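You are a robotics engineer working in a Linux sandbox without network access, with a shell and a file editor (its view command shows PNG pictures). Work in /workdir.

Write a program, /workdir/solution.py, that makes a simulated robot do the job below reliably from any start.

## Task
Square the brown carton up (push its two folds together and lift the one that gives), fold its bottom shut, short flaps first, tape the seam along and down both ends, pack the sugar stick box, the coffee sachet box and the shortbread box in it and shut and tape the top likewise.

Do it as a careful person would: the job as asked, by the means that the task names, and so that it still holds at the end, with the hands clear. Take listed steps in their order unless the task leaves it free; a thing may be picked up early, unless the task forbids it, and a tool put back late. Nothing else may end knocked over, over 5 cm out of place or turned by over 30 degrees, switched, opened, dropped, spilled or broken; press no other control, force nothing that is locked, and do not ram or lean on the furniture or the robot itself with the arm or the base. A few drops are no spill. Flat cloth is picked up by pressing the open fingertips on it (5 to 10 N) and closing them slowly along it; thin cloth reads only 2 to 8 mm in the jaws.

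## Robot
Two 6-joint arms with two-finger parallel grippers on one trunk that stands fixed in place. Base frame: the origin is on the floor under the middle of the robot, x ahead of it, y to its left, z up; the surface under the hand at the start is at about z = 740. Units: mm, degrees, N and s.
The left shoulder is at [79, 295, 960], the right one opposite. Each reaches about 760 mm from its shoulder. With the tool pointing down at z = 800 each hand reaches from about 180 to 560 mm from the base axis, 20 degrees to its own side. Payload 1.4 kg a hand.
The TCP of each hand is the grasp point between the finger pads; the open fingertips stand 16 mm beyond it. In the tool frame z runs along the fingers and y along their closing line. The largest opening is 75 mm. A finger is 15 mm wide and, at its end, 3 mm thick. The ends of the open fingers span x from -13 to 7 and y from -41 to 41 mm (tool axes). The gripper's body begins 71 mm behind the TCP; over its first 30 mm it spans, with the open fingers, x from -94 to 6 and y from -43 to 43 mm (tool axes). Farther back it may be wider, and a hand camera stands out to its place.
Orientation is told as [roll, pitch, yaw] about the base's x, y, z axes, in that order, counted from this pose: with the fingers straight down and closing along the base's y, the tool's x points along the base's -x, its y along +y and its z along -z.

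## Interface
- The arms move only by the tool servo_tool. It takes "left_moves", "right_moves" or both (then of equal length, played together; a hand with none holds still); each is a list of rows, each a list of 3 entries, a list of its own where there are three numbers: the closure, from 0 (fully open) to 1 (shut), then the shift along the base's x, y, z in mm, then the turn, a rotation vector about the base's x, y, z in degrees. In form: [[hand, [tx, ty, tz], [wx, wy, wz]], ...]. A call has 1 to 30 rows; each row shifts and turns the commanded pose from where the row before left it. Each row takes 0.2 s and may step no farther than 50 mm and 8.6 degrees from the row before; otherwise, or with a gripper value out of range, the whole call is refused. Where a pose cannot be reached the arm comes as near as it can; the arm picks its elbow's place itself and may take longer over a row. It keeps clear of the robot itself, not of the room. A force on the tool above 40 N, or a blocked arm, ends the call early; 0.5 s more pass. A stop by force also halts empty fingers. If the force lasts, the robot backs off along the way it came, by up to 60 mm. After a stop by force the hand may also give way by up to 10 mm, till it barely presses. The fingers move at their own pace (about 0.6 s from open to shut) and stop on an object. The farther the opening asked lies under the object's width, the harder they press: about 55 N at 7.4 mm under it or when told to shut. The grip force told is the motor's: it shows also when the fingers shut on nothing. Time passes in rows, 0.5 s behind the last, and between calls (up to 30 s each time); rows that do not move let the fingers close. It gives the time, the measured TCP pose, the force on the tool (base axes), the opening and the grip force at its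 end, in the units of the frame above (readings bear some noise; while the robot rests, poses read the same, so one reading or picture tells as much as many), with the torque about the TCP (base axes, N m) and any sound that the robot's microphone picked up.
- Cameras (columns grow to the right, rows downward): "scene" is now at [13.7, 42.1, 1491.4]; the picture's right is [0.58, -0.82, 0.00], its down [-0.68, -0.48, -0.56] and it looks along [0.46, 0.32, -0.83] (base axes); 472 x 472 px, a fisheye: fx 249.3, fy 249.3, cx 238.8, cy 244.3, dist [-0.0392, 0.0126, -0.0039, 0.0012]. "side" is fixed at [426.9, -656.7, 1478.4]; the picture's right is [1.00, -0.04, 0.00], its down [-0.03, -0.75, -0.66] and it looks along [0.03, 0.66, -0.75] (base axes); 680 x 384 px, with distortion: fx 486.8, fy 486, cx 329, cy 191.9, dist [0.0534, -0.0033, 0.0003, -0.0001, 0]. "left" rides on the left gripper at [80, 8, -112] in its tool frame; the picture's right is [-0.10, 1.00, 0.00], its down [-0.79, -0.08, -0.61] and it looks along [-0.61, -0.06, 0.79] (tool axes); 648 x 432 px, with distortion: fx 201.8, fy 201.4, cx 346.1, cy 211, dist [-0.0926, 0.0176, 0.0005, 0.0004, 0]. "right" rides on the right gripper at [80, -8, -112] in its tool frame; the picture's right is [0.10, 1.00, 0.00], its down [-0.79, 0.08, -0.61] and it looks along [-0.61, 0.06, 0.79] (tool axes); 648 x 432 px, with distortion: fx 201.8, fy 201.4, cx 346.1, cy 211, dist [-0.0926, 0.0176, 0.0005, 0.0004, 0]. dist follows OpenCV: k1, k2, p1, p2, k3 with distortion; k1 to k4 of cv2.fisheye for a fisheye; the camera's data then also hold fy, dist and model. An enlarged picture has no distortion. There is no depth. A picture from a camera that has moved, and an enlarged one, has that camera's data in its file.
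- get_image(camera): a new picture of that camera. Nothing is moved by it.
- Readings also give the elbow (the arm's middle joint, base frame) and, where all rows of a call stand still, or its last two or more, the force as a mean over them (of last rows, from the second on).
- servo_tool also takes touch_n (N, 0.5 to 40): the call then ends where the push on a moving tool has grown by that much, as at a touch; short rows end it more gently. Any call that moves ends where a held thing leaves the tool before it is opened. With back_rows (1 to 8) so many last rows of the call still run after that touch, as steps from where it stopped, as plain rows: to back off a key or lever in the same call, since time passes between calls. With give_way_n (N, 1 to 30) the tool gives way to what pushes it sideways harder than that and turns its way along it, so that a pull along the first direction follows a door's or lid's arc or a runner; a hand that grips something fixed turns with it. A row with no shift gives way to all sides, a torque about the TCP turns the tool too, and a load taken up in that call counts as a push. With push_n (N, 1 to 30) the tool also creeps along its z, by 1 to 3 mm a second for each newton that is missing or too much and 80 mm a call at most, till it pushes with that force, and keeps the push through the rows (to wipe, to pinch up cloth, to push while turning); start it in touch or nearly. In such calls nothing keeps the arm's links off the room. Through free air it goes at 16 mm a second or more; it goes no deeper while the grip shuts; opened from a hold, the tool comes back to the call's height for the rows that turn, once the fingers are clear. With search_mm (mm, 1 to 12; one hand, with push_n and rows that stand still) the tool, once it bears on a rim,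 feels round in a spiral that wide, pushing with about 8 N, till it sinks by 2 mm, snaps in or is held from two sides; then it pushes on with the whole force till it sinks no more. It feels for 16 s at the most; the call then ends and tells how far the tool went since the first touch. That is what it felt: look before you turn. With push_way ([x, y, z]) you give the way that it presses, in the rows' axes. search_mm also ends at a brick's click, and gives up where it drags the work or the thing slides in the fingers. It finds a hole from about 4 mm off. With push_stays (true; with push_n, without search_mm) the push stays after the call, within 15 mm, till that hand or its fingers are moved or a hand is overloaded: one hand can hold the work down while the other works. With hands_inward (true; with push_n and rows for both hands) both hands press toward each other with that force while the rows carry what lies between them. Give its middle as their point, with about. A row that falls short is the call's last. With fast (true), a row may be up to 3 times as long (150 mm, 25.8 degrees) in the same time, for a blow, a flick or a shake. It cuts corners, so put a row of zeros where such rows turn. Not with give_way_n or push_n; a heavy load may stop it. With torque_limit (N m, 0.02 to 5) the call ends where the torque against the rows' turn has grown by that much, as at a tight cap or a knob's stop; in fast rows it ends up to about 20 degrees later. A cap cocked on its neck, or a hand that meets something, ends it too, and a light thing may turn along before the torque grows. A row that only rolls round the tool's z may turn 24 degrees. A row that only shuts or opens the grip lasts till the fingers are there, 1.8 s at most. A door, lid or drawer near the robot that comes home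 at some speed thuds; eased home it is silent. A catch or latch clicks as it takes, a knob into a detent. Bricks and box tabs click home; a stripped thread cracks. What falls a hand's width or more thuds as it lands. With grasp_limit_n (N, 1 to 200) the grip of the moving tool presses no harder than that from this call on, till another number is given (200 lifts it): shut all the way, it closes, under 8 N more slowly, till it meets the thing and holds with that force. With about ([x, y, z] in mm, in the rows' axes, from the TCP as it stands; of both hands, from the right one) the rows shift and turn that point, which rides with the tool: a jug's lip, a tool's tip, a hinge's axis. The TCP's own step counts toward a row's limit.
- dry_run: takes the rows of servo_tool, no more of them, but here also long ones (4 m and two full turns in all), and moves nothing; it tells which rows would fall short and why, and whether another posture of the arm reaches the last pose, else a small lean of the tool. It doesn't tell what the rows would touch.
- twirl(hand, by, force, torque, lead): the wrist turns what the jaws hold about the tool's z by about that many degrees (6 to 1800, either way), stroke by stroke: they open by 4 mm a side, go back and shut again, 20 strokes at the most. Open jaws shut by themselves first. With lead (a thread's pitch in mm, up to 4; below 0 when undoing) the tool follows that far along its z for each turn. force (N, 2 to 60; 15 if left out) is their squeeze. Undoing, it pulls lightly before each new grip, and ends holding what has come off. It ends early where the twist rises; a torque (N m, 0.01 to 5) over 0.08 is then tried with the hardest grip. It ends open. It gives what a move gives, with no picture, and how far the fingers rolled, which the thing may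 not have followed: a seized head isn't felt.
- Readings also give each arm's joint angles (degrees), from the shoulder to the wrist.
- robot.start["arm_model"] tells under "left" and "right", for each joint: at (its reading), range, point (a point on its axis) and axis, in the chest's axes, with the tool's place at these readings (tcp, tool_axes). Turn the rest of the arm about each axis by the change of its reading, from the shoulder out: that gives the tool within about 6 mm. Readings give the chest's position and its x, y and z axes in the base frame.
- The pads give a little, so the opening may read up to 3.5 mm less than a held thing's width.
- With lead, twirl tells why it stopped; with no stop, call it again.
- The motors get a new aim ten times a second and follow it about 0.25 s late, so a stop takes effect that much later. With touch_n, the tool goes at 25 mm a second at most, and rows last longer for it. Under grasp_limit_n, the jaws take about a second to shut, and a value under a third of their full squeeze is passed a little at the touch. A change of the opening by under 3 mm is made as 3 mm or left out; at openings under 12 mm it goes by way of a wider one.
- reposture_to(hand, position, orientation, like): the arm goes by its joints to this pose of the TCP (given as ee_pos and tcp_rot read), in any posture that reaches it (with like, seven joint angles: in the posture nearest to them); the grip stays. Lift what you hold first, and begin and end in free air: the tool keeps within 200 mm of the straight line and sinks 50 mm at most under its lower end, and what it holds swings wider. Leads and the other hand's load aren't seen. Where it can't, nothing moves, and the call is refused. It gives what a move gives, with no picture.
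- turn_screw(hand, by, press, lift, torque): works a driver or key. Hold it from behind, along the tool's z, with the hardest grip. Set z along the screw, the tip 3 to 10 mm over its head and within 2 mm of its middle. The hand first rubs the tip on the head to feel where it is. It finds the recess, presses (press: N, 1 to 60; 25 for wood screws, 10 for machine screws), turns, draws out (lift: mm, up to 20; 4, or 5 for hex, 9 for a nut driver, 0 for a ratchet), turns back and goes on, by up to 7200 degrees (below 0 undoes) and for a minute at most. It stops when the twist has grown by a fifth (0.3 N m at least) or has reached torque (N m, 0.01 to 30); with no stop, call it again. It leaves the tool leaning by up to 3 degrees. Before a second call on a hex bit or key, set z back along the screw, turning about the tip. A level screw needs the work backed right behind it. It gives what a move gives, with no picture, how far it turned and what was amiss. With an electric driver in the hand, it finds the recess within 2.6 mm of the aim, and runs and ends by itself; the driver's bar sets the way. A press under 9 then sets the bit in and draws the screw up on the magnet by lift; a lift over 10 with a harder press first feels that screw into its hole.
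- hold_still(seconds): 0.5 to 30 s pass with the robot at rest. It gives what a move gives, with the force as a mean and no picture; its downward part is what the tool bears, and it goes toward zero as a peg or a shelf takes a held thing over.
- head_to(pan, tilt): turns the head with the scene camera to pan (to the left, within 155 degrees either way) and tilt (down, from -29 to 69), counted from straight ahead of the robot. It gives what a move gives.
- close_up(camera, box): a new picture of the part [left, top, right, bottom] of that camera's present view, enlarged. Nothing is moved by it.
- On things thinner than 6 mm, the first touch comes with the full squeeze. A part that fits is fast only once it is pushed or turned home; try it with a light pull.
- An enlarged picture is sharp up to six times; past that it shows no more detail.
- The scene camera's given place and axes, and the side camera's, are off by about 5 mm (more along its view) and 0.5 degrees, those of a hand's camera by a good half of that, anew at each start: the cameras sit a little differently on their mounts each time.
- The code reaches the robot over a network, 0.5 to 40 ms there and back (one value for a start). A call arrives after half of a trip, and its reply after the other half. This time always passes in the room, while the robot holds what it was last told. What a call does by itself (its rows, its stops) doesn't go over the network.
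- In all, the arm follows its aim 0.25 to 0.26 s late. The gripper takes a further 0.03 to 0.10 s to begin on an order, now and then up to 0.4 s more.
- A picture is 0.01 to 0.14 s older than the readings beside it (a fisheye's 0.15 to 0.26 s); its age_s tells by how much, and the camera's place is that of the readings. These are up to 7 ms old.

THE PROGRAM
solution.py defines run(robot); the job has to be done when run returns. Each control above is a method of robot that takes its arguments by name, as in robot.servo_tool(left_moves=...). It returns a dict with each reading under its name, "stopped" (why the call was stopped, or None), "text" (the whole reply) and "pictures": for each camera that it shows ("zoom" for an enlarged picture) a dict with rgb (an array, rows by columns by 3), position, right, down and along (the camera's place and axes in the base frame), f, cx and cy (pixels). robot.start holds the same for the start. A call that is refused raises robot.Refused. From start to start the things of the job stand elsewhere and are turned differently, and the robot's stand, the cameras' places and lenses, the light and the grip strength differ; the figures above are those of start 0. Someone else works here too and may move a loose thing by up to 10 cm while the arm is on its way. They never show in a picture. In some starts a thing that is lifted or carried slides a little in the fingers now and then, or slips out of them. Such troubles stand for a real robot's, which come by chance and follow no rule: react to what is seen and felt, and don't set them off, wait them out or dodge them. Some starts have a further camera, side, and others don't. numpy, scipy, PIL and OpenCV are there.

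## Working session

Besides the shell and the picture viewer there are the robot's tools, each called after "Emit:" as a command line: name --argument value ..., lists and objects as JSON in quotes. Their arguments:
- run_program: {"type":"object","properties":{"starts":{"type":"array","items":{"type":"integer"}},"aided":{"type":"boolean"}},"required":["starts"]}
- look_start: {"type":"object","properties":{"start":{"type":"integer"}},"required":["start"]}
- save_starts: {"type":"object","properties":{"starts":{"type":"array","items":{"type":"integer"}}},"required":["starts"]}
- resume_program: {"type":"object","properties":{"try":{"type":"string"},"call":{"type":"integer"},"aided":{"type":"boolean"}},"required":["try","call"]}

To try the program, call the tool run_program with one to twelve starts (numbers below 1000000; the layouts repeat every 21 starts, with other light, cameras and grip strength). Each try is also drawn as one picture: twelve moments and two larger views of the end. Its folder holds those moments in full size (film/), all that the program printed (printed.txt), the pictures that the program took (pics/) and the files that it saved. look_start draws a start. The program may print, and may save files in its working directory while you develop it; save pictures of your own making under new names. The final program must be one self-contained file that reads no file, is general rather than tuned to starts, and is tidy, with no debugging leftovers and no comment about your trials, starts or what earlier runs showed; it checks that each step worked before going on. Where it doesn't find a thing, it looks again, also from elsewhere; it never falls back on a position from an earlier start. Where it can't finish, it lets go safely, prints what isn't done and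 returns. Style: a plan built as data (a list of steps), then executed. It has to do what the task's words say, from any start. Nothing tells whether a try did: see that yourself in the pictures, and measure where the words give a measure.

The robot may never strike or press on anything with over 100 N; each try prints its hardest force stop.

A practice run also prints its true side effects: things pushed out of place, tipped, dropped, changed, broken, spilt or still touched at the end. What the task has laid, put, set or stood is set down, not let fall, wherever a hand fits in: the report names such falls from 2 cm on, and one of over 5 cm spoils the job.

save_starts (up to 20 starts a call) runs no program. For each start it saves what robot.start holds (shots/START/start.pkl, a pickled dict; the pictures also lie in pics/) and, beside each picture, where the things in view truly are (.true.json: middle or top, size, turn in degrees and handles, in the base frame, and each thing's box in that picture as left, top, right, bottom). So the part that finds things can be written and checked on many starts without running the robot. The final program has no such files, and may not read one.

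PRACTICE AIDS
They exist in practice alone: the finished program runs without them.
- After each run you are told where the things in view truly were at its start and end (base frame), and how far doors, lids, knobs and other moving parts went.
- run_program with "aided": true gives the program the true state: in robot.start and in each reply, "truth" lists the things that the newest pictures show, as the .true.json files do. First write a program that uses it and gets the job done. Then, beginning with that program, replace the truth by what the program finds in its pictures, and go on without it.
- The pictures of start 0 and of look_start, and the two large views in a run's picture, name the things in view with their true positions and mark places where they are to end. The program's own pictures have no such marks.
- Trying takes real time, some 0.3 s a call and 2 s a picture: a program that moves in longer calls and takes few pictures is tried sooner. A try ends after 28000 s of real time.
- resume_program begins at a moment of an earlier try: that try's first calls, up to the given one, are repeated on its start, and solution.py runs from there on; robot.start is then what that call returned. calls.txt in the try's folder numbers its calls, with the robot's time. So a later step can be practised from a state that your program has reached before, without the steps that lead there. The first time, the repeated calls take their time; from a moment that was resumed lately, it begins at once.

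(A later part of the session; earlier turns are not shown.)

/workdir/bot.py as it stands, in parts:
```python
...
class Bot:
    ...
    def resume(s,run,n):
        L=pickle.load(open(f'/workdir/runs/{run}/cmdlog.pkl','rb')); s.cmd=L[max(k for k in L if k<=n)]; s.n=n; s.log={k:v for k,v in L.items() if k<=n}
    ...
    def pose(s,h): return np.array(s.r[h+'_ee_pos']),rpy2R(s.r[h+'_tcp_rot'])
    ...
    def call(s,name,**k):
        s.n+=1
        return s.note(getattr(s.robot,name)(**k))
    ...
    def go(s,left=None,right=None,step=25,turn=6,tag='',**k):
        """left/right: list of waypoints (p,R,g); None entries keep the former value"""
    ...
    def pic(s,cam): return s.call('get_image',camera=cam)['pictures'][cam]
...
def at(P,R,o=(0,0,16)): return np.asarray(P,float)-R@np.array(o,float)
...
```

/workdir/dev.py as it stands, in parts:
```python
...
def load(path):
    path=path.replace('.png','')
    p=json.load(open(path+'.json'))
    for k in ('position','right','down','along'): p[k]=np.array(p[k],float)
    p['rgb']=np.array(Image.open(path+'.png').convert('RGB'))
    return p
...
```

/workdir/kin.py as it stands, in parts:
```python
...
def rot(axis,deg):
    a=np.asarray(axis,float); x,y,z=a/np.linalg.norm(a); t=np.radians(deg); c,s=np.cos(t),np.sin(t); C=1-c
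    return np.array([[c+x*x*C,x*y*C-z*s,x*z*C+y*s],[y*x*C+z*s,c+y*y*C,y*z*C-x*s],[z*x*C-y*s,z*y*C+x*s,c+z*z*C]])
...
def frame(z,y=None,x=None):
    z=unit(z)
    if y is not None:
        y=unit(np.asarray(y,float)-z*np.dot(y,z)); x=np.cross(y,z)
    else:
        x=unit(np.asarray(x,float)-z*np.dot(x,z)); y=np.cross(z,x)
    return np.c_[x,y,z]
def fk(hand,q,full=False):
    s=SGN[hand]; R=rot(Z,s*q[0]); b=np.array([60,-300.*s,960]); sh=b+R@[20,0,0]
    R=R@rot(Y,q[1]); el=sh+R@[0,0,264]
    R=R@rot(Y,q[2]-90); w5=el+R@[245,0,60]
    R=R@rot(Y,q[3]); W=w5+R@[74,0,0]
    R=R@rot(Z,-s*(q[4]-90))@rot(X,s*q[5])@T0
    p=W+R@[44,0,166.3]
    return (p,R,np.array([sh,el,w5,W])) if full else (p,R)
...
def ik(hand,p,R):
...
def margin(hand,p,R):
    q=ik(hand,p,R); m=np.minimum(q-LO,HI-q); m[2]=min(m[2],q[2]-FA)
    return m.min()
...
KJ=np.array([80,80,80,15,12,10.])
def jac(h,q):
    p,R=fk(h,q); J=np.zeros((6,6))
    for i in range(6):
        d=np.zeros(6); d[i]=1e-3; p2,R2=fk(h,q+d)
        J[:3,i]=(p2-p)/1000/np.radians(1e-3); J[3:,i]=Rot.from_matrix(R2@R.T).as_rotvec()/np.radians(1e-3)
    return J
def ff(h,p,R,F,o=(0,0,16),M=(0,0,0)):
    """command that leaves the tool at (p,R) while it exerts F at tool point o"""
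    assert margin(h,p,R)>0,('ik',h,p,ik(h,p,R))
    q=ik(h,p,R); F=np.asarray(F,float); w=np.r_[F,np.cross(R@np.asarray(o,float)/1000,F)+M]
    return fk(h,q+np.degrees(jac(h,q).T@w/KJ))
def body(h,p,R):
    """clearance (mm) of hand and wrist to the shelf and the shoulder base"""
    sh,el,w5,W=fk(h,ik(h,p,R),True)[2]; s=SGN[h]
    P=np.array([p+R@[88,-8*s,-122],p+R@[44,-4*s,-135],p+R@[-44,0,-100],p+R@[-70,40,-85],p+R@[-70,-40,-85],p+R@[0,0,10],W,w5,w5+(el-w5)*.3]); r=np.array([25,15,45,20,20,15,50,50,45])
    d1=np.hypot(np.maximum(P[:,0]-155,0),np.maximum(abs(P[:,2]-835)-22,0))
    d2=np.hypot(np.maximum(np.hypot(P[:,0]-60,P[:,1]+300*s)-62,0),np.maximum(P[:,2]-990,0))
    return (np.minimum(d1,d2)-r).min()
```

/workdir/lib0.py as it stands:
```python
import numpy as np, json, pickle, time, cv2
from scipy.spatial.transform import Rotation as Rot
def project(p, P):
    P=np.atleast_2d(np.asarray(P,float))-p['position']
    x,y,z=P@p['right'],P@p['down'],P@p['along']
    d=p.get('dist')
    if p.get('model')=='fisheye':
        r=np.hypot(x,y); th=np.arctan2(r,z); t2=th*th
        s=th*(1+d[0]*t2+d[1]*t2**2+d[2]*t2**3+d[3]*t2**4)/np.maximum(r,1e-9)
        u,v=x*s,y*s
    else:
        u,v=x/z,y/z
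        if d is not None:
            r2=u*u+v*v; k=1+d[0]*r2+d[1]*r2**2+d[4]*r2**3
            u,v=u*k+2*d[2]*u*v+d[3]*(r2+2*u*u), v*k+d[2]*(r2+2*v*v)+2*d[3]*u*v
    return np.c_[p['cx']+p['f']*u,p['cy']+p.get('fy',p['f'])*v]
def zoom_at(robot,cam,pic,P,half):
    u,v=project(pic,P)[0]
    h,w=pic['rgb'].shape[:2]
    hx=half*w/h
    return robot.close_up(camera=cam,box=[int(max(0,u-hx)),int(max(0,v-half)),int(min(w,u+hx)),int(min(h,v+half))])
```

Emit:
resume_program --try "026_start1" --call 15 --aided true

```text
start 1: the program ran to its end; ended at 71 s after 17 calls; force stops 0; side effects: order carton back bottom is still touched; order carton left bottom is still touched; picture: runs/032_start1/film.png
truly, at the start (base frame, mm): brown carton middle [471.0, -60.0, 742.0], turned -88.0 degrees; sugar stick box middle [330.0, 179.0, 758.0], turned 31.0 degrees; brown carton inside top [427.0, -62.0, 828.0], turned -88.0 degrees; coffee sachet box middle [462.0, 197.0, 760.0], turned -97.0 degrees; shortbread box middle [582.0, 190.0, 757.0], turned 12.0 degrees; brown carton left bottom flap middle [380.0, -29.0, 749.0], turned to 0.0 degrees (shut 90.0, open 0.0); brown carton front bottom flap middle [377.0, -64.0, 742.0], turned to 0.0 degrees (shut 90.0, open 0.0); brown carton back bottom flap middle [384.0, -234.0, 752.0], turned to 0.0 degrees (shut 90.0, open 0.0); brown carton left wall middle [470.0, -25.0, 749.0], turned to 2.0 degrees (shut 90.0, open 0.0); brown carton right bottom flap middle [390.0, -269.0, 745.0], turned to -0.0 degrees (shut 90.0, open 0.0); brown carton back wall middle [478.0, -230.0, 752.0], turned to 178.0 degrees (shut 90.0, open 0.0); brown carton left top flap middle [559.0, -21.0, 749.0], turned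 to 0.0 degrees (shut 90.0, open 0.0); brown carton right wall middle [480.0, -265.0, 745.0], turned to 2.0 degrees (shut 90.0, open 0.0); brown carton front top flap middle [565.0, -56.0, 742.0], turned to 0.0 degrees (shut 90.0, open 0.0); brown carton back top flap middle [572.0, -226.0, 752.0], turned to 0.0 degrees (shut 90.0, open 0.0); brown carton right top flap middle [570.0, -261.0, 745.0], turned to -0.0 degrees (shut 90.0, open 0.0)
truly, at the end (base frame, mm): brown carton middle [549.0, -253.0, 742.0], turned -89.0 degrees; sugar stick box middle [330.0, 179.0, 758.0], turned 31.0 degrees; brown carton inside top [504.0, -254.0, 828.0], turned -89.0 degrees; coffee sachet box middle [462.0, 197.0, 760.0], turned -97.0 degrees; shortbread box middle [582.0, 190.0, 757.0], turned 12.0 degrees; brown carton left bottom flap middle [457.0, -90.0, 816.0], turned to 13.1 degrees (shut 90.0, open 0.0); brown carton back bottom flap middle [453.0, -153.0, 886.0], turned to -6.6 degrees (shut 90.0, open 0.0); brown carton back wall middle [547.0, -151.0, 881.0], turned to 53.1 degrees (shut 90.0, open 0.0); brown carton left wall middle [545.0, -81.0, 811.0], turned to 126.9 degrees (shut 90.0, open 0.0); brown carton right bottom flap middle [460.0, -326.0, 813.0], turned to -0.0 degrees (shut 90.0, open 0.0); brown carton back top flap middle [640.0, -149.0, 881.0], turned to 0.0 degrees (shut 90.0, open 0.0); brown carton front bottom flap middle [455.0, -255.0, 743.0], turned to 1.2 degrees (shut 90.0, open 0.0); brown carton right wall middle [550.0, -323.0, 813.0], turned to 126.9 degrees (shut 90.0, open 0.0); brown carton left top flap middle [635.0, -79.0, 811.0], turned to -0.0 degrees (shut 90.0, open 0.0); brown carton right top flap middle [640.0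, -322.0, 813.0], turned to -0.0 degrees (shut 90.0, open 0.0); brown carton front top flap middle [643.0, -251.0, 742.0], turned to 0.3 degrees (shut 90.0, open 0.0)
truly, parts that move: brown carton left bottom flap turns from 90 (shut) to 0 (open) degrees: 0 at the start, 0 to 23.4 on the way, 13.1 at the end; brown carton front bottom flap turns from 90 (shut) to 0 (open) degrees: 0 at the start, 0 to 1.2 on the way, 1.2 at the end; brown carton back bottom flap turns from 90 (shut) to 0 (open) degrees: 0 at the start, -6.6 to 0 on the way, -6.6 at the end; brown carton left wall turns from 90 (shut) to 0 (open) degrees: 2 at the start, 2 to 126.9 on the way, 126.9 at the end; brown carton right bottom flap turns from 90 (shut) to 0 (open) degrees: -0 at the start, -0 to -0 on the way, -0 at the end; brown carton back wall turns from 90 (shut) to 0 (open) degrees: 178 at the start, 53.1 to 178 on the way, 53.1 at the end; brown carton left top flap turns from 90 (shut) to 0 (open) degrees: 0 at the start, 0 to 0 on the way, -0 at the end; brown carton right wall turns from 90 (shut) to 0 (open) degrees: 2 at the start, 2 to 126.9 on the way, 126.9 at the end
16 pressed al 90.9 [474.0, -65.0, 743.0] -85.0 1 lb 0.0 True eL [ 6.3 -2.3 16.9] eR [  9.6 -12.   35.1]
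18 left off al 90.2 [474.0, -65.0, 742.0] -85.0 0 lb 0.0 True eL [-0.8 -0.2 -4.8] eR [  9.6 -12.1  35.2]
19 ready al 90.2 [474.0, -65.0, 742.0] -85.0 0 lb 0.0 True eL [3.5 1.5 1.8] eR [  9.6 -12.   35.2]
20 fold 30 al 90.2 [474.0, -65.0, 742.0] -85.0 0 lb 11.7 True eL [ -3.9  22.7 -13.8] eR [  9.6 -12.1  35.2]
21   back al 90.2 [474.0, -65.0, 742.0] -85.0 0 lb 1.4 True eL [ 0.2  0.4 -1.2] eR [  9.6 -12.1  35.2]
22   4 s al 90.2 [474.0, -65.0, 742.0] -85.0 0 lb 1.4 True eL [ 0.2  0.7 -1.4] eR [  9.6 -12.1  35.2]
23 fold 60 al 101.0 [480.0, -95.0, 742.0] -87.0 0 lb 23.4 True eL [ -5.1  20.5 -15.3] eR [ 10.3 -10.9  32.1]
24   back al 112.8 [480.0, -125.0, 742.0] -84.0 0 lb 9.6 True eL [ 1.6 -0.3 -1.1] eR [ 8.9 -7.6 23.2]
25   4 s al 113.5 [480.0, -126.0, 742.0] -84.0 0 lb 9.5 True eL [ 1.9  0.4 -0.5] eR [ 8.7 -6.2 22.5]
26 fold 95 al 125.1 [535.0, -220.0, 742.0] -87.0 0 lb 13.4 True eL [ -5.2   3.8 -10.2] eR [ 8.6 -5.1 19.6]
!!  None ['left hand out of reach, approached as far as the arm can: row 3 (row 3: the arm would meet the other arm; short by 3.0 mm and 0.0 degrees)']
28   back al 126.3 [548.0, -251.0, 742.0] -89.0 0 lb 13.4 True eL [0. 0. 0.] eR [ 8.6 -5.  19.5]
29   4 s al 126.5 [548.0, -252.0, 742.0] -89.0 0 lb 13.3 True eL [0.1 0.  0. ] eR [ 8.4 -4.8 19.1]
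!!  None ['left hand out of reach, approached as far as the arm can: row 1 (row 1: the arm would meet the other arm; short by 6.0 mm and 4.0 degrees)']
30 fold 125 al 126.7 [549.0, -253.0, 742.0] -89.0 0 lb 13.2 True eL [0. 0. 0.] eR [ 8.1 -4.5 19. ]
!!  None ['left hand out of reach, approached as far as the arm can: row 1 (row 1: the arm would meet the other arm; short by 11.0 mm and 1.0 degrees)']
31   back al 126.7 [549.0, -253.0, 742.0] -89.0 0 lb 13.2 True eL [0. 0. 0.] eR [ 8.1 -4.5 18.9]
32   4 s al 126.9 [549.0, -253.0, 742.0] -89.0 0 lb 13.1 True eL [ 0.1  0.  -0.2] eR [ 7.9 -4.3 18.5]
```

```bash
cd /workdir; ls runs/032_start1/pics | tr '\n' ' '; cat runs/032_start1/calls.txt | tail -18 | tr '\n' ';'; ls runs/032_start1/film
```

```text
023_side.json 023_side.png 037_side.json 037_side.png 15 25.2 s servo_tool;16 28.0 s servo_tool;17 28.0 s get_image;18 30.6 s servo_tool;19 36.8 s servo_tool;20 39.0 s servo_tool;21 41.1 s servo_tool;22 45.6 s hold_still;23 47.8 s servo_tool;24 50.3 s servo_tool;25 54.9 s hold_still;26 59.0 s servo_tool;27 59.0 s get_image;28 60.2 s servo_tool;29 64.7 s hold_still;30 65.4 s servo_tool;31 66.2 s servo_tool;32 70.7 s hold_still;00_18s.png
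01_25s.png
02_31s.png
03_31s.png
04_37s.png
05_46s.png
06_55s.png
07_60s.png
08_65s.png
09_65s.png
10_71s.png
11_71s.png
```

View /workdir/runs/032_start1/film.png

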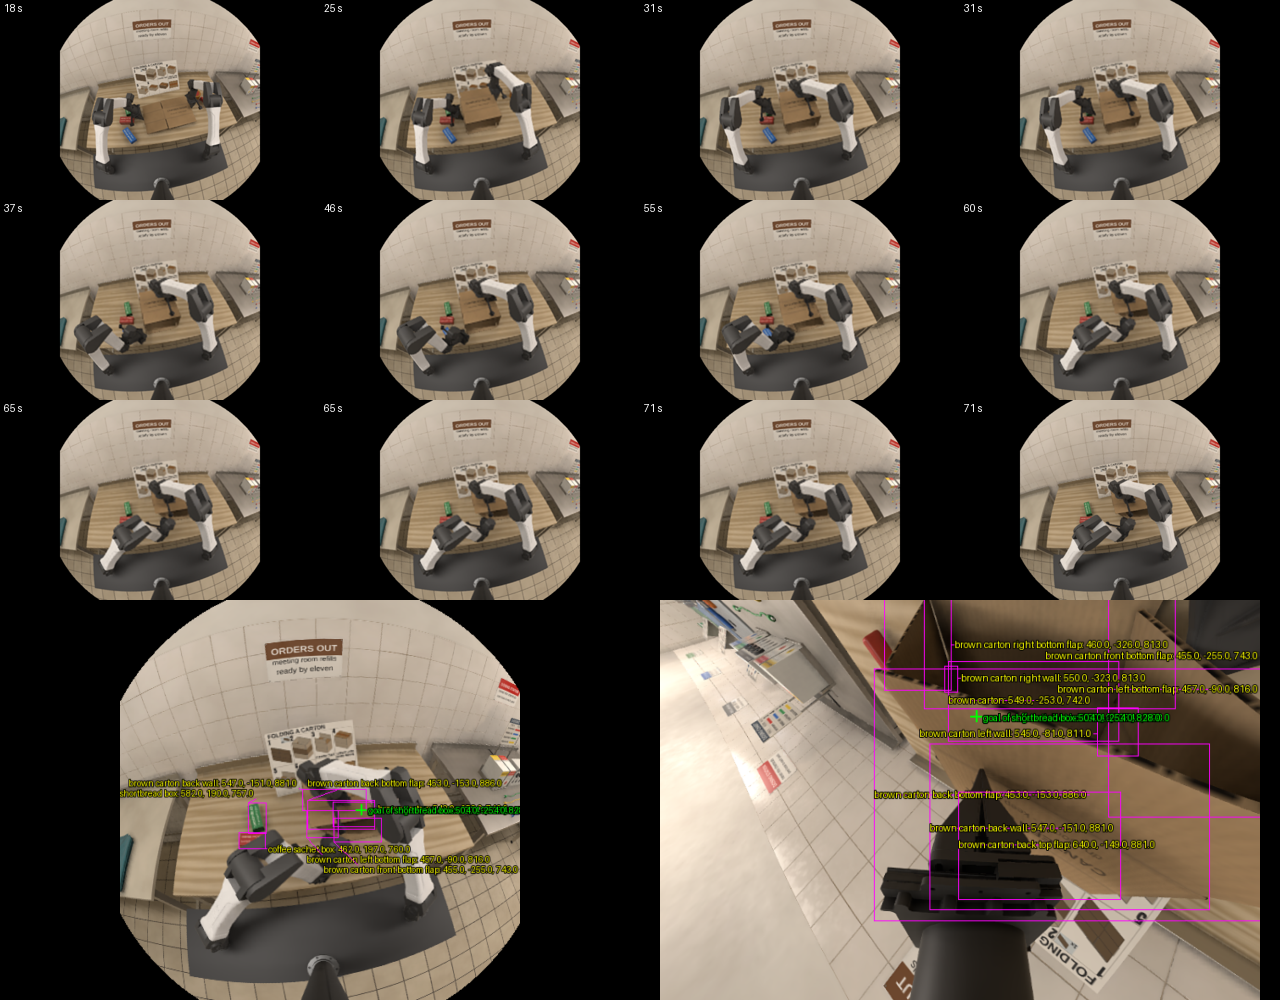

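```bash
cd /workdir; python3 - <<'E'
from bot import *
for h,p,R,q,F,M in pickle.load(open('runs/032_start1/raw.pkl','rb')):
    p2,R2=fk(h,q); qc=ik(h,p,R); tau=np.radians(qc-q)*KJ; w=np.linalg.solve(jac(h,q).T,tau)
    print(h,p2,p2-p,F,np.round(M*100),'est',w[:3],w[3:]*100)
E
```

```text
right [ 483.9 -189.1  920.3] [  9.8 -11.5  35.5] [-2.3 -3.7  8.9] [25. -1.  3.] est [ 7.9 10.2 -6.3] [-132.4  200.1 -284. ]
left [457.8 115.2 850.5] [-0.4 -0.1 -4.7] [ 1.4 -0.3 -1.5] [ 2. -3.  1.] est [0.7 0.6 2. ] [  9.6  23.2 -22.3]
left [350.8  84.4 801.8] [3.2 1.9 1.5] [-3.5 -0.5  5.9] [13. 16. 13.] est [-3.5 -1.9 -5.7] [ -59.5 -149.2   49.5]
left [346.   49.2 785.2] [ -4.   22.7 -14. ] [-0.5  5.9  5.3] [  8.   8. -13.] est [ 0.7 -6.8 -3.1] [  7.6 -62.   47.6]
left [344.8  71.2 799.1] [ 0.6  0.1 -1.2] [ 1.6 -3.5 -3.4] [12. 13. 19.] est [-1.8  2.6 -0. ] [-58.8 -38.5 -21.1]
left [367.2  21.5 783.1] [ -4.6  20.5 -14.9] [-3.5  8.6  6.1] [ 11.   8. -29.] est [ 1.  -2.9 -3. ] [ -49.2 -104.5  -15.1]
left [355.2  33.9 799. ] [ 2.  -0.  -1.3] [ 1.9 -2.5 -4.7] [-4. -8. -1.] est [-1.7  1.8  6.6] [ 55.4  91.1 -17.9]
left [408.8 -67.  786.8] [ -5.4   3.8 -10.6] [-2.5  1.7  2.1] [-1.  6. -5.] est [ 1.1 -1.8 -0.7] [ -3.7 -49.1  29.6]
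```

```bash
cd /workdir; cat > solution.py <<'E'
import sys,warnings; sys.path.insert(0,'/workdir'); warnings.simplefilter('ignore')
from bot import *
def run(robot):
    b=Bot(robot); b.resume('032_start1',19); b.show=lambda *a: None
    c=np.array([474,-65,740.]); y=np.radians(-85); a=np.array([np.cos(y),np.sin(y),0]); t=np.cross(Z,a)
    oR=np.array([0,6,-2.])
    def st(tag):
        T=b.T['brown carton']; print(b.n,tag,'al',b.T['right wall']['now'],T['centre'],T['yaw'],T['tilt'],'lb',b.T['left bottom flap']['now'],'fb',b.T['front bottom flap']['now'],'bb',b.T['back bottom flap']['now'],'eL',b.pose('left')[0]-b.cmd['left'][0],b.F('left'))
        return T['tilt']<4 and 80<b.T['right wall']['now']<100
    p,R=b.pose('right')
    b.go(right=ff('right',p,R,-a*2.5-Z*20,oR),step=10); st('pressed')
    def L(f,F=0):
        x=np.radians(f); n=a*np.cos(x)+t*np.sin(x); Q=c-a*120-t*47+Z*55+72*(-t*np.cos(x)+a*np.sin(x))-n*6
        R=rot(Z,np.interp(f,[-20,0,30,60,90],[-55,-50,-45,-35,-30]))@rot(a,np.interp(f,[0,30,60,90,120],[50,55,60,62,65]))@frame(-Z,y=-a)@rot(Z,80)
        return ff('left',at(Q,R),R,n*F)
    b.go(left=L(-10),step=12)
    for f in (0,5,10,15,20,30,40,50,60,70,80,90,100):
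        b.go(left=L(f,min(4,f/4)),step=12)
        if not st(f'fold {f}'): return
    b.pic('side')
    for f in (100,90,80,70,60,40,20):
        b.go(left=L(f),step=12); st(f'back {f}')
    b.call('hold_still',seconds=10); st('  10 s')
E
```

```text
(no output)
```

Emit:
resume_program --try "032_start1" --call 19 --aided true

```text
start 1: the program ran to its end; ended at 69 s after 24 calls; force stops 0; side effects: order carton back is still touched; picture: runs/033_start1/film.png
truly, at the start (base frame, mm): brown carton middle [471.0, -60.0, 742.0], turned -88.0 degrees; sugar stick box middle [330.0, 179.0, 758.0], turned 31.0 degrees; brown carton inside top [427.0, -62.0, 828.0], turned -88.0 degrees; coffee sachet box middle [462.0, 197.0, 760.0], turned -97.0 degrees; shortbread box middle [582.0, 190.0, 757.0], turned 12.0 degrees; brown carton left bottom flap middle [380.0, -29.0, 749.0], turned to 0.0 degrees (shut 90.0, open 0.0); brown carton front bottom flap middle [377.0, -64.0, 742.0], turned to 0.0 degrees (shut 90.0, open 0.0); brown carton back bottom flap middle [384.0, -234.0, 752.0], turned to 0.0 degrees (shut 90.0, open 0.0); brown carton left wall middle [470.0, -25.0, 749.0], turned to 2.0 degrees (shut 90.0, open 0.0); brown carton right bottom flap middle [390.0, -269.0, 745.0], turned to -0.0 degrees (shut 90.0, open 0.0); brown carton back wall middle [478.0, -230.0, 752.0], turned to 178.0 degrees (shut 90.0, open 0.0); brown carton left top flap middle [559.0, -21.0, 749.0], turned to 0.0 degrees (shut 90.0, open 0.0); brown carton right wall middle [480.0, -265.0, 745.0], turned to 2.0 degrees (shut 90.0, open 0.0); brown carton front top flap middle [565.0, -56.0, 742.0], turned to 0.0 degrees (shut 90.0, open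 0.0); brown carton back top flap middle [572.0, -226.0, 752.0], turned to 0.0 degrees (shut 90.0, open 0.0); brown carton right top flap middle [570.0, -261.0, 745.0], turned to -0.0 degrees (shut 90.0, open 0.0)
truly, at the end (base frame, mm): brown carton middle [476.0, -65.0, 742.0], turned -86.0 degrees; sugar stick box middle [330.0, 179.0, 758.0], turned 31.0 degrees; brown carton inside top [431.0, -68.0, 828.0], turned -86.0 degrees; coffee sachet box middle [462.0, 197.0, 760.0], turned -97.0 degrees; shortbread box middle [582.0, 190.0, 757.0], turned 12.0 degrees; brown carton left bottom flap middle [394.0, 21.0, 829.0], turned to 48.5 degrees (shut 90.0, open 0.0); brown carton right wall middle [485.0, -184.0, 829.0], turned to 91.2 degrees (shut 90.0, open 0.0); brown carton right bottom flap middle [395.0, -191.0, 828.0], turned to -0.0 degrees (shut 90.0, open 0.0); brown carton right top flap middle [575.0, -177.0, 828.0], turned to -0.0 degrees (shut 90.0, open 0.0); brown carton front bottom flap middle [382.0, -72.0, 742.0], turned to 0.2 degrees (shut 90.0, open 0.0); brown carton back wall middle [475.0, -61.0, 915.0], turned to 88.8 degrees (shut 90.0, open 0.0); brown carton left wall middle [466.0, 59.0, 829.0], turned to 91.2 degrees (shut 90.0, open 0.0); brown carton back bottom flap middle [382.0, -68.0, 915.0], turned to 0.0 degrees (shut 90.0, open 0.0); brown carton back top flap middle [569.0, -54.0, 915.0], turned to 0.0 degrees (shut 90.0, open 0.0); brown carton left top flap middle [556.0, 66.0, 829.0], turned to 0.0 degrees (shut 90.0, open 0.0); brown carton front top flap middle [569.0, -57.0, 742.0], turned to 0.2 degrees (shut 90.0, open 0.0)
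truly, parts that move: brown carton left bottom flap turns from 90 (shut) to 0 (open) degrees: 0 at the start, 0 to 95.9 on the way, 48.5 at the end; brown carton front bottom flap turns from 90 (shut) to 0 (open) degrees: 0 at the start, 0 to 0.2 on the way, 0.2 at the end; brown carton back bottom flap turns from 90 (shut) to 0 (open) degrees: 0 at the start, 0 to 0 on the way, 0 at the end; brown carton left wall turns from 90 (shut) to 0 (open) degrees: 2 at the start, 2 to 91.2 on the way, 91.2 at the end; brown carton right bottom flap turns from 90 (shut) to 0 (open) degrees: -0 at the start, -0 to -0 on the way, -0 at the end; brown carton back wall turns from 90 (shut) to 0 (open) degrees: 178 at the start, 88.8 to 178 on the way, 88.8 at the end; brown carton left top flap turns from 90 (shut) to 0 (open) degrees: 0 at the start, 0 to 0 on the way, 0 at the end; brown carton right wall turns from 90 (shut) to 0 (open) degrees: 2 at the start, 2 to 91.2 on the way, 91.2 at the end
20 pressed al 91.0 [474.0, -65.0, 742.0] -85.0 0 lb 0.0 fb 0.2 bb 0.0 eL [2.7 1.2 1.5] [-0.2 -0.7  0.9]
22 fold 0 al 91.1 [474.0, -65.0, 742.0] -85.0 0 lb 1.8 fb 0.2 bb 0.0 eL [ 1.7  3.6 -0.6] [ 1.1  1.5 -5.3]
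23 fold 5 al 91.1 [474.0, -65.0, 742.0] -85.0 0 lb 5.7 fb 0.2 bb 0.0 eL [-0.5 10.6 -6.2] [-2.7  1.6 -2.9]
24 fold 10 al 91.1 [474.0, -65.0, 742.0] -85.0 0 lb 10.0 fb 0.2 bb 0.0 eL [ -2.2  15.9 -11. ] [-1.9  4.3  1.6]
25 fold 15 al 91.1 [474.0, -65.0, 742.0] -85.0 0 lb 14.2 fb 0.2 bb 0.0 eL [ -3.7  21.7 -15.1] [-5.   7.   2.9]
26 fold 20 al 91.1 [474.0, -65.0, 742.0] -85.0 0 lb 19.4 fb 0.2 bb 0.0 eL [ -4.   21.6 -16.7] [-1.9  5.8  1.4]
27 fold 30 al 91.1 [474.0, -65.0, 742.0] -85.0 0 lb 27.9 fb 0.2 bb 0.0 eL [ -5.3  20.9 -16.7] [0.2 4.3 6.5]
28 fold 40 al 91.1 [474.0, -65.0, 742.0] -85.0 0 lb 38.1 fb 0.2 bb 0.0 eL [ -7.3  16.4 -16. ] [-2.4  3.   6. ]
29 fold 50 al 91.0 [474.0, -65.0, 742.0] -85.0 0 lb 48.6 fb 0.2 bb 0.0 eL [ -7.   11.9 -13.6] [-4.   8.9  5.1]
30 fold 60 al 91.0 [474.0, -65.0, 742.0] -85.0 0 lb 58.0 fb 0.2 bb 0.0 eL [ -5.8   9.2 -12. ] [-3.5  3.9  4.5]
31 fold 70 al 91.1 [474.0, -65.0, 742.0] -85.0 0 lb 66.6 fb 0.2 bb 0.0 eL [ -8.2   4.6 -11.3] [-5.5  6.9  6. ]
32 fold 80 al 91.1 [475.0, -65.0, 742.0] -85.0 0 lb 76.3 fb 0.2 bb 0.0 eL [-8.8 -0.1 -8.8] [-3.8  4.4 -3.9]
33 fold 90 al 91.1 [475.0, -65.0, 742.0] -85.0 0 lb 86.4 fb 0.2 bb 0.0 eL [-8.5 -2.8 -6.6] [-5.4  1.7  2.6]
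34 fold 100 al 91.1 [476.0, -65.0, 742.0] -85.0 0 lb 95.9 fb 0.2 bb 0.0 eL [-9.3 -5.  -6.7] [-5.7  2.2  3.4]
36 back 100 al 91.1 [476.0, -65.0, 742.0] -86.0 0 lb 92.3 fb 0.2 bb 0.0 eL [-2.7 -2.  -2.9] [-1.3 -1.4  0.8]
37 back 90 al 91.1 [476.0, -65.0, 742.0] -86.0 0 lb 83.7 fb 0.2 bb 0.0 eL [-1.8 -0.3 -7.5] [ 0.6 -2.4 -3.2]
38 back 80 al 91.1 [476.0, -65.0, 742.0] -86.0 0 lb 74.4 fb 0.2 bb 0.0 eL [-1.7  1.4 -6.3] [ 1.2 -3.4 -4.1]
39 back 70 al 91.1 [476.0, -65.0, 742.0] -86.0 0 lb 65.7 fb 0.2 bb 0.0 eL [ 0.4  3.1 -5.3] [ 0.8 -0.8 -0.9]
40 back 60 al 91.1 [476.0, -65.0, 742.0] -86.0 0 lb 56.6 fb 0.2 bb 0.0 eL [ 0.8  2.8 -3.7] [ 1.7 -1.6 -2.8]
41 back 40 al 91.1 [476.0, -65.0, 742.0] -86.0 0 lb 48.6 fb 0.2 bb 0.0 eL [ 1.2 -0.2 -0.4] [ 1.5 -1.8 -3.5]
42 back 20 al 91.2 [476.0, -65.0, 742.0] -86.0 0 lb 48.6 fb 0.2 bb 0.0 eL [ 0.3 -0.3 -0.1] [-0.9 -3.5  3.1]
43   10 s al 91.2 [476.0, -65.0, 742.0] -86.0 0 lb 48.5 fb 0.2 bb 0.0 eL [0.5 0.1 0.1] [ 0.3 -1.6 -1.3]
```

```bash
cd /workdir
cat > solution.py <<'E'
import sys,warnings; sys.path.insert(0,'/workdir'); warnings.simplefilter('ignore')
from bot import *
def run(robot):
    b=Bot(robot); b.resume('033_start1',34); b.show=lambda *a: None
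    c=np.array([476,-65,740.]); y=np.radians(-85); a=np.array([np.cos(y),np.sin(y),0]); t=np.cross(Z,a)
    oR=np.array([0,6,-2.])
    def st(tag):
        T=b.T['brown carton']; print(b.n,tag,'al',b.T['right wall']['now'],T['centre'],T['yaw'],T['tilt'],'lb',b.T['left bottom flap']['now'],'fb',b.T['front bottom flap']['now'],'bb',b.T['back bottom flap']['now'],'eL',b.pose('left')[0]-b.cmd['left'][0],b.F('left'))
        return T['tilt']<4 and 80<b.T['right wall']['now']<100
    def L(f,F=0):
        x=np.radians(f); n=a*np.cos(x)+t*np.sin(x); Q=c-a*120-t*47+Z*55+72*(-t*np.cos(x)+a*np.sin(x))-n*6
        R=rot(Z,np.interp(f,[-20,0,30,60,90,130],[-55,-50,-45,-35,-30,-10]))@rot(a,np.interp(f,[0,30,60,90,120],[50,55,60,62,65]))@frame(-Z,y=-a)@rot(Z,80)
        return ff('left',at(Q,R),R,n*F)
    for i in range(2): b.call('hold_still',seconds=30); st('held')
    b.go(left=[L(f) for f in (90,70,50,30)],step=8); st('back')
    for f in (60,80,95): b.go(left=L(f),step=12); st(f'again {f}')
    b.go(left=[L(f,4) for f in (100,110,120,130)],step=8); st('130')
    b.go(left=[L(f) for f in (120,100,80,60,45)],step=8); st('back')
    b.go(left=[L(f,2) for f in (60,80,100)],step=8); st('100')
    p,R=b.pose('right')
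    b.go(right=ff('right',p+a*8,R,-Z*8,oR),step=10); st('sheared')
    b.go(left=[L(f) for f in (90,70,50)],step=8); st('left off')
    b.go(right=[(p+a*10,R),(p+a*40+Z*40,)],step=8); st('right off')
    for i in range(2): b.call('hold_still',seconds=30); st('free')
E
```

```text
(no output)
```

Emit:
resume_program --try "033_start1" --call 34 --aided true

```text
start 1: the program ran to its end; ended at 197 s after 14 calls; force stops 0; side effects: none; picture: runs/034_start1/film.png
truly, at the start (base frame, mm): brown carton middle [471.0, -60.0, 742.0], turned -88.0 degrees; sugar stick box middle [330.0, 179.0, 758.0], turned 31.0 degrees; brown carton inside top [427.0, -62.0, 828.0], turned -88.0 degrees; coffee sachet box middle [462.0, 197.0, 760.0], turned -97.0 degrees; shortbread box middle [582.0, 190.0, 757.0], turned 12.0 degrees; brown carton left bottom flap middle [380.0, -29.0, 749.0], turned to 0.0 degrees (shut 90.0, open 0.0); brown carton front bottom flap middle [377.0, -64.0, 742.0], turned to 0.0 degrees (shut 90.0, open 0.0); brown carton back bottom flap middle [384.0, -234.0, 752.0], turned to 0.0 degrees (shut 90.0, open 0.0); brown carton left wall middle [470.0, -25.0, 749.0], turned to 2.0 degrees (shut 90.0, open 0.0); brown carton right bottom flap middle [390.0, -269.0, 745.0], turned to -0.0 degrees (shut 90.0, open 0.0); brown carton back wall middle [478.0, -230.0, 752.0], turned to 178.0 degrees (shut 90.0, open 0.0); brown carton left top flap middle [559.0, -21.0, 749.0], turned to 0.0 degrees (shut 90.0, open 0.0); brown carton right wall middle [480.0, -265.0, 745.0], turned to 2.0 degrees (shut 90.0, open 0.0); brown carton front top flap middle [565.0, -56.0, 742.0], turned to 0.0 degrees (shut 90.0,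 open 0.0); brown carton back top flap middle [572.0, -226.0, 752.0], turned to 0.0 degrees (shut 90.0, open 0.0); brown carton right top flap middle [570.0, -261.0, 745.0], turned to -0.0 degrees (shut 90.0, open 0.0)
truly, at the end (base frame, mm): brown carton middle [480.0, -64.0, 742.0], turned -88.0 degrees; sugar stick box middle [330.0, 179.0, 758.0], turned 31.0 degrees; coffee sachet box middle [462.0, 197.0, 760.0], turned -97.0 degrees; shortbread box middle [582.0, 190.0, 757.0], turned 12.0 degrees; brown carton left bottom flap middle [432.0, 10.0, 827.0], turned to 91.5 degrees (shut 90.0, open 0.0); brown carton front bottom flap middle [387.0, -68.0, 742.0], turned to 0.2 degrees (shut 90.0, open 0.0); brown carton right wall middle [485.0, -189.0, 829.0], turned to 87.7 degrees (shut 90.0, open 0.0); brown carton left wall middle [476.0, 54.0, 829.0], turned to 87.7 degrees (shut 90.0, open 0.0); brown carton back bottom flap middle [387.0, -74.0, 915.0], turned to 0.0 degrees (shut 90.0, open 0.0); brown carton right bottom flap middle [396.0, -193.0, 828.0], turned to -0.0 degrees (shut 90.0, open 0.0); brown carton right top flap middle [575.0, -185.0, 828.0], turned to -0.0 degrees (shut 90.0, open 0.0); brown carton back wall middle [481.0, -71.0, 915.0], turned to 92.3 degrees (shut 90.0, open 0.0); brown carton back top flap middle [574.0, -67.0, 915.0], turned to 0.0 degrees (shut 90.0, open 0.0); brown carton left top flap middle [565.0, 58.0, 829.0], turned to 0.0 degrees (shut 90.0, open 0.0); brown carton front top flap middle [574.0, -60.0, 742.0], turned to 0.2 degrees (shut 90.0, open 0.0); red tape gun middle [602.0, -469.0, 769.0], turned 18.0 degrees
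truly, parts that move: brown carton left bottom flap turns from 90 (shut) to 0 (open) degrees: 0 at the start, 0 to 123 on the way, 91.5 at the end; brown carton front bottom flap turns from 90 (shut) to 0 (open) degrees: 0 at the start, 0 to 0.2 on the way, 0.2 at the end; brown carton back bottom flap turns from 90 (shut) to 0 (open) degrees: 0 at the start, 0 to 0 on the way, 0 at the end; brown carton left wall turns from 90 (shut) to 0 (open) degrees: 2 at the start, 2 to 91.4 on the way, 87.7 at the end; brown carton right bottom flap turns from 90 (shut) to 0 (open) degrees: -0 at the start, -0 to -0 on the way, -0 at the end; brown carton back wall turns from 90 (shut) to 0 (open) degrees: 178 at the start, 88.6 to 178 on the way, 92.3 at the end; brown carton left top flap turns from 90 (shut) to 0 (open) degrees: 0 at the start, 0 to 0 on the way, 0 at the end; brown carton right wall turns from 90 (shut) to 0 (open) degrees: 2 at the start, 2 to 91.4 on the way, 87.7 at the end
35 held al 91.2 [478.0, -64.0, 742.0] -86.0 0 lb 96.2 fb 0.2 bb 0.0 eL [-6.2 -4.3 -5.2] [-3.1 -0.3  0.6]
36 held al 91.3 [479.0, -64.0, 742.0] -87.0 0 lb 95.1 fb 0.2 bb 0.0 eL [-5.2 -4.2 -4.9] [-1.6  0.   0.9]
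37 back al 91.3 [479.0, -64.0, 742.0] -87.0 0 lb 56.4 fb 0.2 bb 0.0 eL [ 0.9 -0.5 -0.8] [ 0.5 -3.4 -4.8]
38 again 60 al 91.4 [479.0, -64.0, 742.0] -87.0 0 lb 56.6 fb 0.2 bb 0.0 eL [0.6 0.9 0.7] [-1.9  4.4  2.1]
39 again 80 al 91.4 [479.0, -64.0, 742.0] -87.0 0 lb 70.9 fb 0.2 bb 0.0 eL [-3.4  0.3 -1.9] [-2.7  2.1  1.8]
40 again 95 al 91.4 [479.0, -64.0, 742.0] -87.0 0 lb 83.9 fb 0.2 bb 0.0 eL [-4.  -1.8 -2.3] [-2.4 -0.9 -1.6]
41 130 al 91.3 [480.0, -64.0, 742.0] -87.0 0 lb 123.0 fb 0.2 bb 0.0 eL [ -5.1 -12.9   0.2] [-4.7  0.2  1.8]
42 back al 91.4 [480.0, -64.0, 742.0] -88.0 0 lb 63.7 fb 0.2 bb 0.0 eL [-0.2 -0.4 -0.6] [-0.7 -0.3 -8. ]
43 100 al 91.4 [480.0, -64.0, 742.0] -88.0 0 lb 91.6 fb 0.2 bb 0.0 eL [-4.1 -3.4  0.3] [-2.6  2.6  1.3]
44 sheared al 87.7 [480.0, -64.0, 742.0] -88.0 0 lb 91.7 fb 0.2 bb 0.0 eL [-4.1 -3.5  0.3] [-2.2  1.8  1.1]
45 left off al 87.7 [480.0, -64.0, 742.0] -88.0 0 lb 91.6 fb 0.2 bb 0.0 eL [ 0.8  0.9 -2. ] [ 1.1 -1.3 -1.8]
46 right off al 87.7 [480.0, -64.0, 742.0] -88.0 0 lb 91.5 fb 0.2 bb 0.0 eL [ 0.7  1.  -2. ] [ 0.8 -1.1 -1. ]
47 free al 87.7 [480.0, -64.0, 742.0] -88.0 0 lb 91.5 fb 0.2 bb 0.0 eL [ 0.5  0.9 -1.7] [ 0.6 -1.  -1.3]
48 free al 87.7 [480.0, -64.0, 742.0] -88.0 0 lb 91.5 fb 0.2 bb 0.0 eL [ 0.4  0.9 -1.6] [ 0.3  0.  -1. ]
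```

```bash
cd /workdir
cat > solution.py <<'E'
import sys,warnings; sys.path.insert(0,'/workdir'); warnings.simplefilter('ignore')
from bot import *
def run(robot):
    b=Bot(robot); b.resume('034_start1',41); b.show=lambda *a: None
    c=np.array([476,-65,740.]); y=np.radians(-85); a=np.array([np.cos(y),np.sin(y),0]); t=np.cross(Z,a)
    def st(tag):
        T=b.T['brown carton']; print(b.n,tag,'al',b.T['right wall']['now'],T['centre'],T['yaw'],T['tilt'],'lb',b.T['left bottom flap']['now'],'eL',b.pose('left')[0]-b.cmd['left'][0],b.F('left'))
    def L(f,F=0):
        x=np.radians(f); n=a*np.cos(x)+t*np.sin(x); Q=c-a*120-t*47+Z*55+72*(-t*np.cos(x)+a*np.sin(x))-n*6
        R=rot(Z,np.interp(f,[-20,0,30,60,90,130],[-55,-50,-45,-35,-30,-10]))@rot(a,np.interp(f,[0,30,60,90,120],[50,55,60,62,65]))@frame(-Z,y=-a)@rot(Z,80)
        return ff('left',at(Q,R),R,n*F)
    for n in (1,2,8):
        for i in range(n): b.call('hold_still',seconds=30)
        st(f'held {n*30}')
        b.go(left=[L(f) for f in (120,100,80,60)],step=8); st('back')
        if n==8: break
        b.go(left=[L(f,2) for f in (80,100,120)]+[L(130,4)],step=8); st('again')
    b.call('hold_still',seconds=30); st('free')
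E
```

```text
(no output)
```

Emit:
resume_program --try "034_start1" --call 41 --aided true

```text
start 1: the program ran to its end; ended at 505 s after 17 calls; force stops 0; side effects: order carton back is still touched; picture: runs/035_start1/film.png
truly, at the start (base frame, mm): brown carton middle [471.0, -60.0, 742.0], turned -88.0 degrees; sugar stick box middle [330.0, 179.0, 758.0], turned 31.0 degrees; brown carton inside top [427.0, -62.0, 828.0], turned -88.0 degrees; coffee sachet box middle [462.0, 197.0, 760.0], turned -97.0 degrees; shortbread box middle [582.0, 190.0, 757.0], turned 12.0 degrees; brown carton left bottom flap middle [380.0, -29.0, 749.0], turned to 0.0 degrees (shut 90.0, open 0.0); brown carton front bottom flap middle [377.0, -64.0, 742.0], turned to 0.0 degrees (shut 90.0, open 0.0); brown carton back bottom flap middle [384.0, -234.0, 752.0], turned to 0.0 degrees (shut 90.0, open 0.0); brown carton left wall middle [470.0, -25.0, 749.0], turned to 2.0 degrees (shut 90.0, open 0.0); brown carton right bottom flap middle [390.0, -269.0, 745.0], turned to -0.0 degrees (shut 90.0, open 0.0); brown carton back wall middle [478.0, -230.0, 752.0], turned to 178.0 degrees (shut 90.0, open 0.0); brown carton left top flap middle [559.0, -21.0, 749.0], turned to 0.0 degrees (shut 90.0, open 0.0); brown carton right wall middle [480.0, -265.0, 745.0], turned to 2.0 degrees (shut 90.0, open 0.0); brown carton front top flap middle [565.0, -56.0, 742.0], turned to 0.0 degrees (shut 90.0, open 0.0); brown carton back top flap middle [572.0, -226.0, 752.0], turned to 0.0 degrees (shut 90.0, open 0.0); brown carton right top flap middle [570.0, -261.0, 745.0], turned to -0.0 degrees (shut 90.0, open 0.0)
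truly, at the end (base frame, mm): brown carton middle [492.0, -62.0, 742.0], turned -93.0 degrees; sugar stick box middle [330.0, 179.0, 758.0], turned 31.0 degrees; coffee sachet box middle [462.0, 197.0, 760.0], turned -97.0 degrees; shortbread box middle [582.0, 190.0, 757.0], turned 12.0 degrees; brown carton front bottom flap middle [398.0, -56.0, 742.0], turned to 0.2 degrees (shut 90.0, open 0.0); brown carton right wall middle [485.0, -180.0, 829.0], turned to 92.3 degrees (shut 90.0, open 0.0); brown carton left bottom flap middle [466.0, 25.0, 830.0], turned to 111.5 degrees (shut 90.0, open 0.0); brown carton back bottom flap middle [399.0, -49.0, 915.0], turned to 0.1 degrees (shut 90.0, open 0.0); brown carton right bottom flap middle [396.0, -175.0, 828.0], turned to -0.0 degrees (shut 90.0, open 0.0); brown carton right top flap middle [575.0, -185.0, 828.0], turned to -0.0 degrees (shut 90.0, open 0.0); brown carton back wall middle [492.0, -55.0, 915.0], turned to 87.7 degrees (shut 90.0, open 0.0); brown carton left wall middle [499.0, 63.0, 829.0], turned to 92.3 degrees (shut 90.0, open 0.0); brown carton back top flap middle [586.0, -60.0, 915.0], turned to 0.1 degrees (shut 90.0, open 0.0); brown carton left top flap middle [589.0, 58.0, 829.0], turned to -0.0 degrees (shut 90.0, open 0.0); brown carton front top flap middle [586.0, -67.0, 742.0], turned to 0.1 degrees (shut 90.0, open 0.0); red tape gun middle [602.0, -469.0, 769.0], turned 18.0 degrees
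truly, parts that move: brown carton left bottom flap turns from 90 (shut) to 0 (open) degrees: 0 at the start, 0 to 123 on the way, 111.5 at the end; brown carton front bottom flap turns from 90 (shut) to 0 (open) degrees: 0 at the start, 0 to 0.2 on the way, 0.2 at the end; brown carton back bottom flap turns from 90 (shut) to 0 (open) degrees: 0 at the start, 0 to 0.1 on the way, 0.1 at the end; brown carton left wall turns from 90 (shut) to 0 (open) degrees: 2 at the start, 2 to 92.4 on the way, 92.3 at the end; brown carton right bottom flap turns from 90 (shut) to 0 (open) degrees: -0 at the start, -0 to -0 on the way, -0 at the end; brown carton back wall turns from 90 (shut) to 0 (open) degrees: 178 at the start, 87.6 to 178 on the way, 87.7 at the end; brown carton left top flap turns from 90 (shut) to 0 (open) degrees: 0 at the start, 0 to 0 on the way, -0 at the end; brown carton right wall turns from 90 (shut) to 0 (open) degrees: 2 at the start, 2 to 92.4 on the way, 92.3 at the end
42 held 30 al 91.6 [482.0, -64.0, 742.0] -88.0 0 lb 123.0 eL [ -3.4 -11.2   0.2] [-2.9 -0.7  0.4]
43 back al 91.6 [482.0, -64.0, 742.0] -88.0 0 lb 73.0 eL [ 1.7  1.5 -1.5] [ 2.3 -1.5 -2.3]
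44 again al 91.6 [482.0, -64.0, 742.0] -88.0 0 lb 121.5 eL [ -4.8 -11.    0.8] [-8.   5.   4.4]
46 held 60 al 92.0 [485.0, -63.0, 742.0] -90.0 0 lb 119.8 eL [-2.6 -9.4  1. ] [-2.2 -0.3  0.8]
47 back al 92.1 [485.0, -63.0, 742.0] -90.0 0 lb 73.0 eL [ 2.1  1.1 -1.8] [ 1.4 -1.9 -2.5]
48 again al 92.1 [485.0, -63.0, 742.0] -90.0 0 lb 117.8 eL [-4.1 -9.4 -0.3] [-4.5  0.2  1.5]
56 held 240 al 92.3 [492.0, -62.0, 742.0] -93.0 0 lb 113.4 eL [-0.3 -3.4 -1.2] [-1.1 -0.2 -0.1]
57 back al 92.3 [492.0, -62.0, 742.0] -93.0 0 lb 113.0 eL [ 2.2  1.  -0.5] [ 1.6 -1.6 -1.3]
58 free al 92.3 [492.0, -62.0, 742.0] -93.0 0 lb 111.5 eL [ 1.5  0.9 -0.7] [ 0.6 -0.5 -1.3]
```

```bash
cd /workdir
cat > v/t2.py <<'E'
import sys; sys.path.insert(0,'/workdir')
from geo import *; from bot import at
def squeeze(h,C,a,half,mu,tau,sg):
    t=np.cross(Z,a); n=a*(1 if h=='left' else -1); x=np.radians(mu); m=-Z*np.cos(x)+t*np.sin(x); k=np.radians(tau)
    R=frame(n*np.cos(k)+m*np.sin(k),x=m*sg); return at(C-n*half,R),R
for name,half,zs,span in (('D',123.5,(828,915,877),90),('H',88.5,(877,925,793),180)):
  for c in ((400,-60),(400,-140),(470,-60),(350,-100)):
    for h in ('left','right'):
        out=[]
        for sg in (1,-1):
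          for mu0 in range(-120,181,15):
            for tau in (0,10,20,30,40,50):
              for d in ((-1,) if span==90 else (-1,1)):
                ms=[];
                for k in np.linspace(0,1,7):
                    p,R=squeeze(h,np.array([*c,np.interp(k,[0,.4,.6,1],[zs[0],zs[1],zs[1],zs[2]])]),-Y,half,mu0+d*span*k,tau,sg)
                    ms.append(min(margin(h,p,R),body(h,p,R)))
                    if ms[-1]<-10: break
                out.append((round(min(ms)),sg,mu0,tau,d))
        print(name,c,h,sorted(out)[::-1][:5])
E
python3 v/t2.py
```

```text
D (400, -60) left [(12, 1, 45, 20, -1), (10, -1, 60, 50, -1), (10, -1, 60, 40, -1), (10, -1, 60, 30, -1), (10, -1, 45, 30, -1)]
D (400, -60) right [(9, -1, 75, 30, -1), (7, -1, 75, 20, -1), (7, -1, 60, 30, -1), (6, -1, 60, 40, -1), (6, -1, 60, 20, -1)]
D (400, -140) left [(19, 1, 45, 30, -1), (15, 1, 60, 40, -1), (14, 1, 45, 20, -1), (13, 1, 60, 50, -1), (10, 1, 30, 10, -1)]
D (400, -140) right [(8, -1, 75, 50, -1), (8, -1, 75, 40, -1), (4, -1, 75, 30, -1), (-2, 1, 75, 40, -1), (-3, -1, 75, 20, -1)]
D (470, -60) left [(15, 1, 60, 20, -1), (13, -1, 60, 30, -1), (11, 1, 60, 30, -1), (11, -1, 60, 40, -1), (8, -1, 75, 30, -1)]
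D (470, -60) right [(11, -1, 75, 40, -1), (11, -1, 75, 30, -1), (7, -1, 75, 20, -1), (4, -1, 75, 50, -1), (1, 1, 75, 30, -1)]
D (350, -100) left [(16, 1, 45, 40, -1), (16, 1, 45, 30, -1), (13, 1, 60, 50, -1), (11, 1, 30, 30, -1), (8, 1, 30, 20, -1)]
D (350, -100) right [(7, -1, 75, 30, -1), (7, -1, 60, 40, -1), (6, -1, 60, 50, -1), (6, -1, 60, 30, -1), (5, -1, 75, 40, -1)]
H (400, -60) left [(-8, 1, 60, 0, -1), (-8, -1, -120, 0, -1), (-10, 1, -75, 20, 1), (-10, 1, -75, 20, -1), (-10, -1, 60, 10, 1)]
H (400, -60) right [(-10, -1, 90, 20, 1), (-10, -1, 90, 20, -1), (-10, -1, 60, 10, -1), (-10, -1, -45, 50, 1), (-10, -1, -45, 50, -1)]
H (400, -140) left [(-2, 1, 60, 0, -1), (-2, -1, -120, 0, -1), (-4, 1, 75, 10, -1), (-4, 1, 75, 0, -1), (-4, -1, -105, 0, -1)]
H (400, -140) right [(-10, -1, 60, 20, -1), (-11, 1, 0, 50, -1), (-11, -1, 45, 10, -1), (-11, -1, 0, 10, 1), (-12, 1, 0, 40, -1)]
H (470, -60) left [(3, 1, 75, 0, -1), (3, -1, -105, 0, -1), (1, 1, 90, 0, -1), (1, -1, -90, 0, -1), (-1, 1, 105, 0, -1)]
H (470, -60) right [(-10, 1, 30, 30, 1), (-11, 1, 0, 20, -1), (-11, 1, -30, 30, 1), (-11, 1, -30, 30, -1), (-11, 1, -30, 10, 1)]
H (350, -100) left [(-10, 1, 75, 30, 1), (-10, 1, 75, 30, -1), (-10, -1, 60, 40, -1), (-10, -1, 30, 40, -1), (-10, -1, 0, 40, -1)]
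H (350, -100) right [(-10, 1, 90, 0, 1), (-10, 1, 90, 0, -1), (-10, 1, 75, 10, 1), (-10, 1, 75, 10, -1), (-10, -1, 60, 20, -1)]
```

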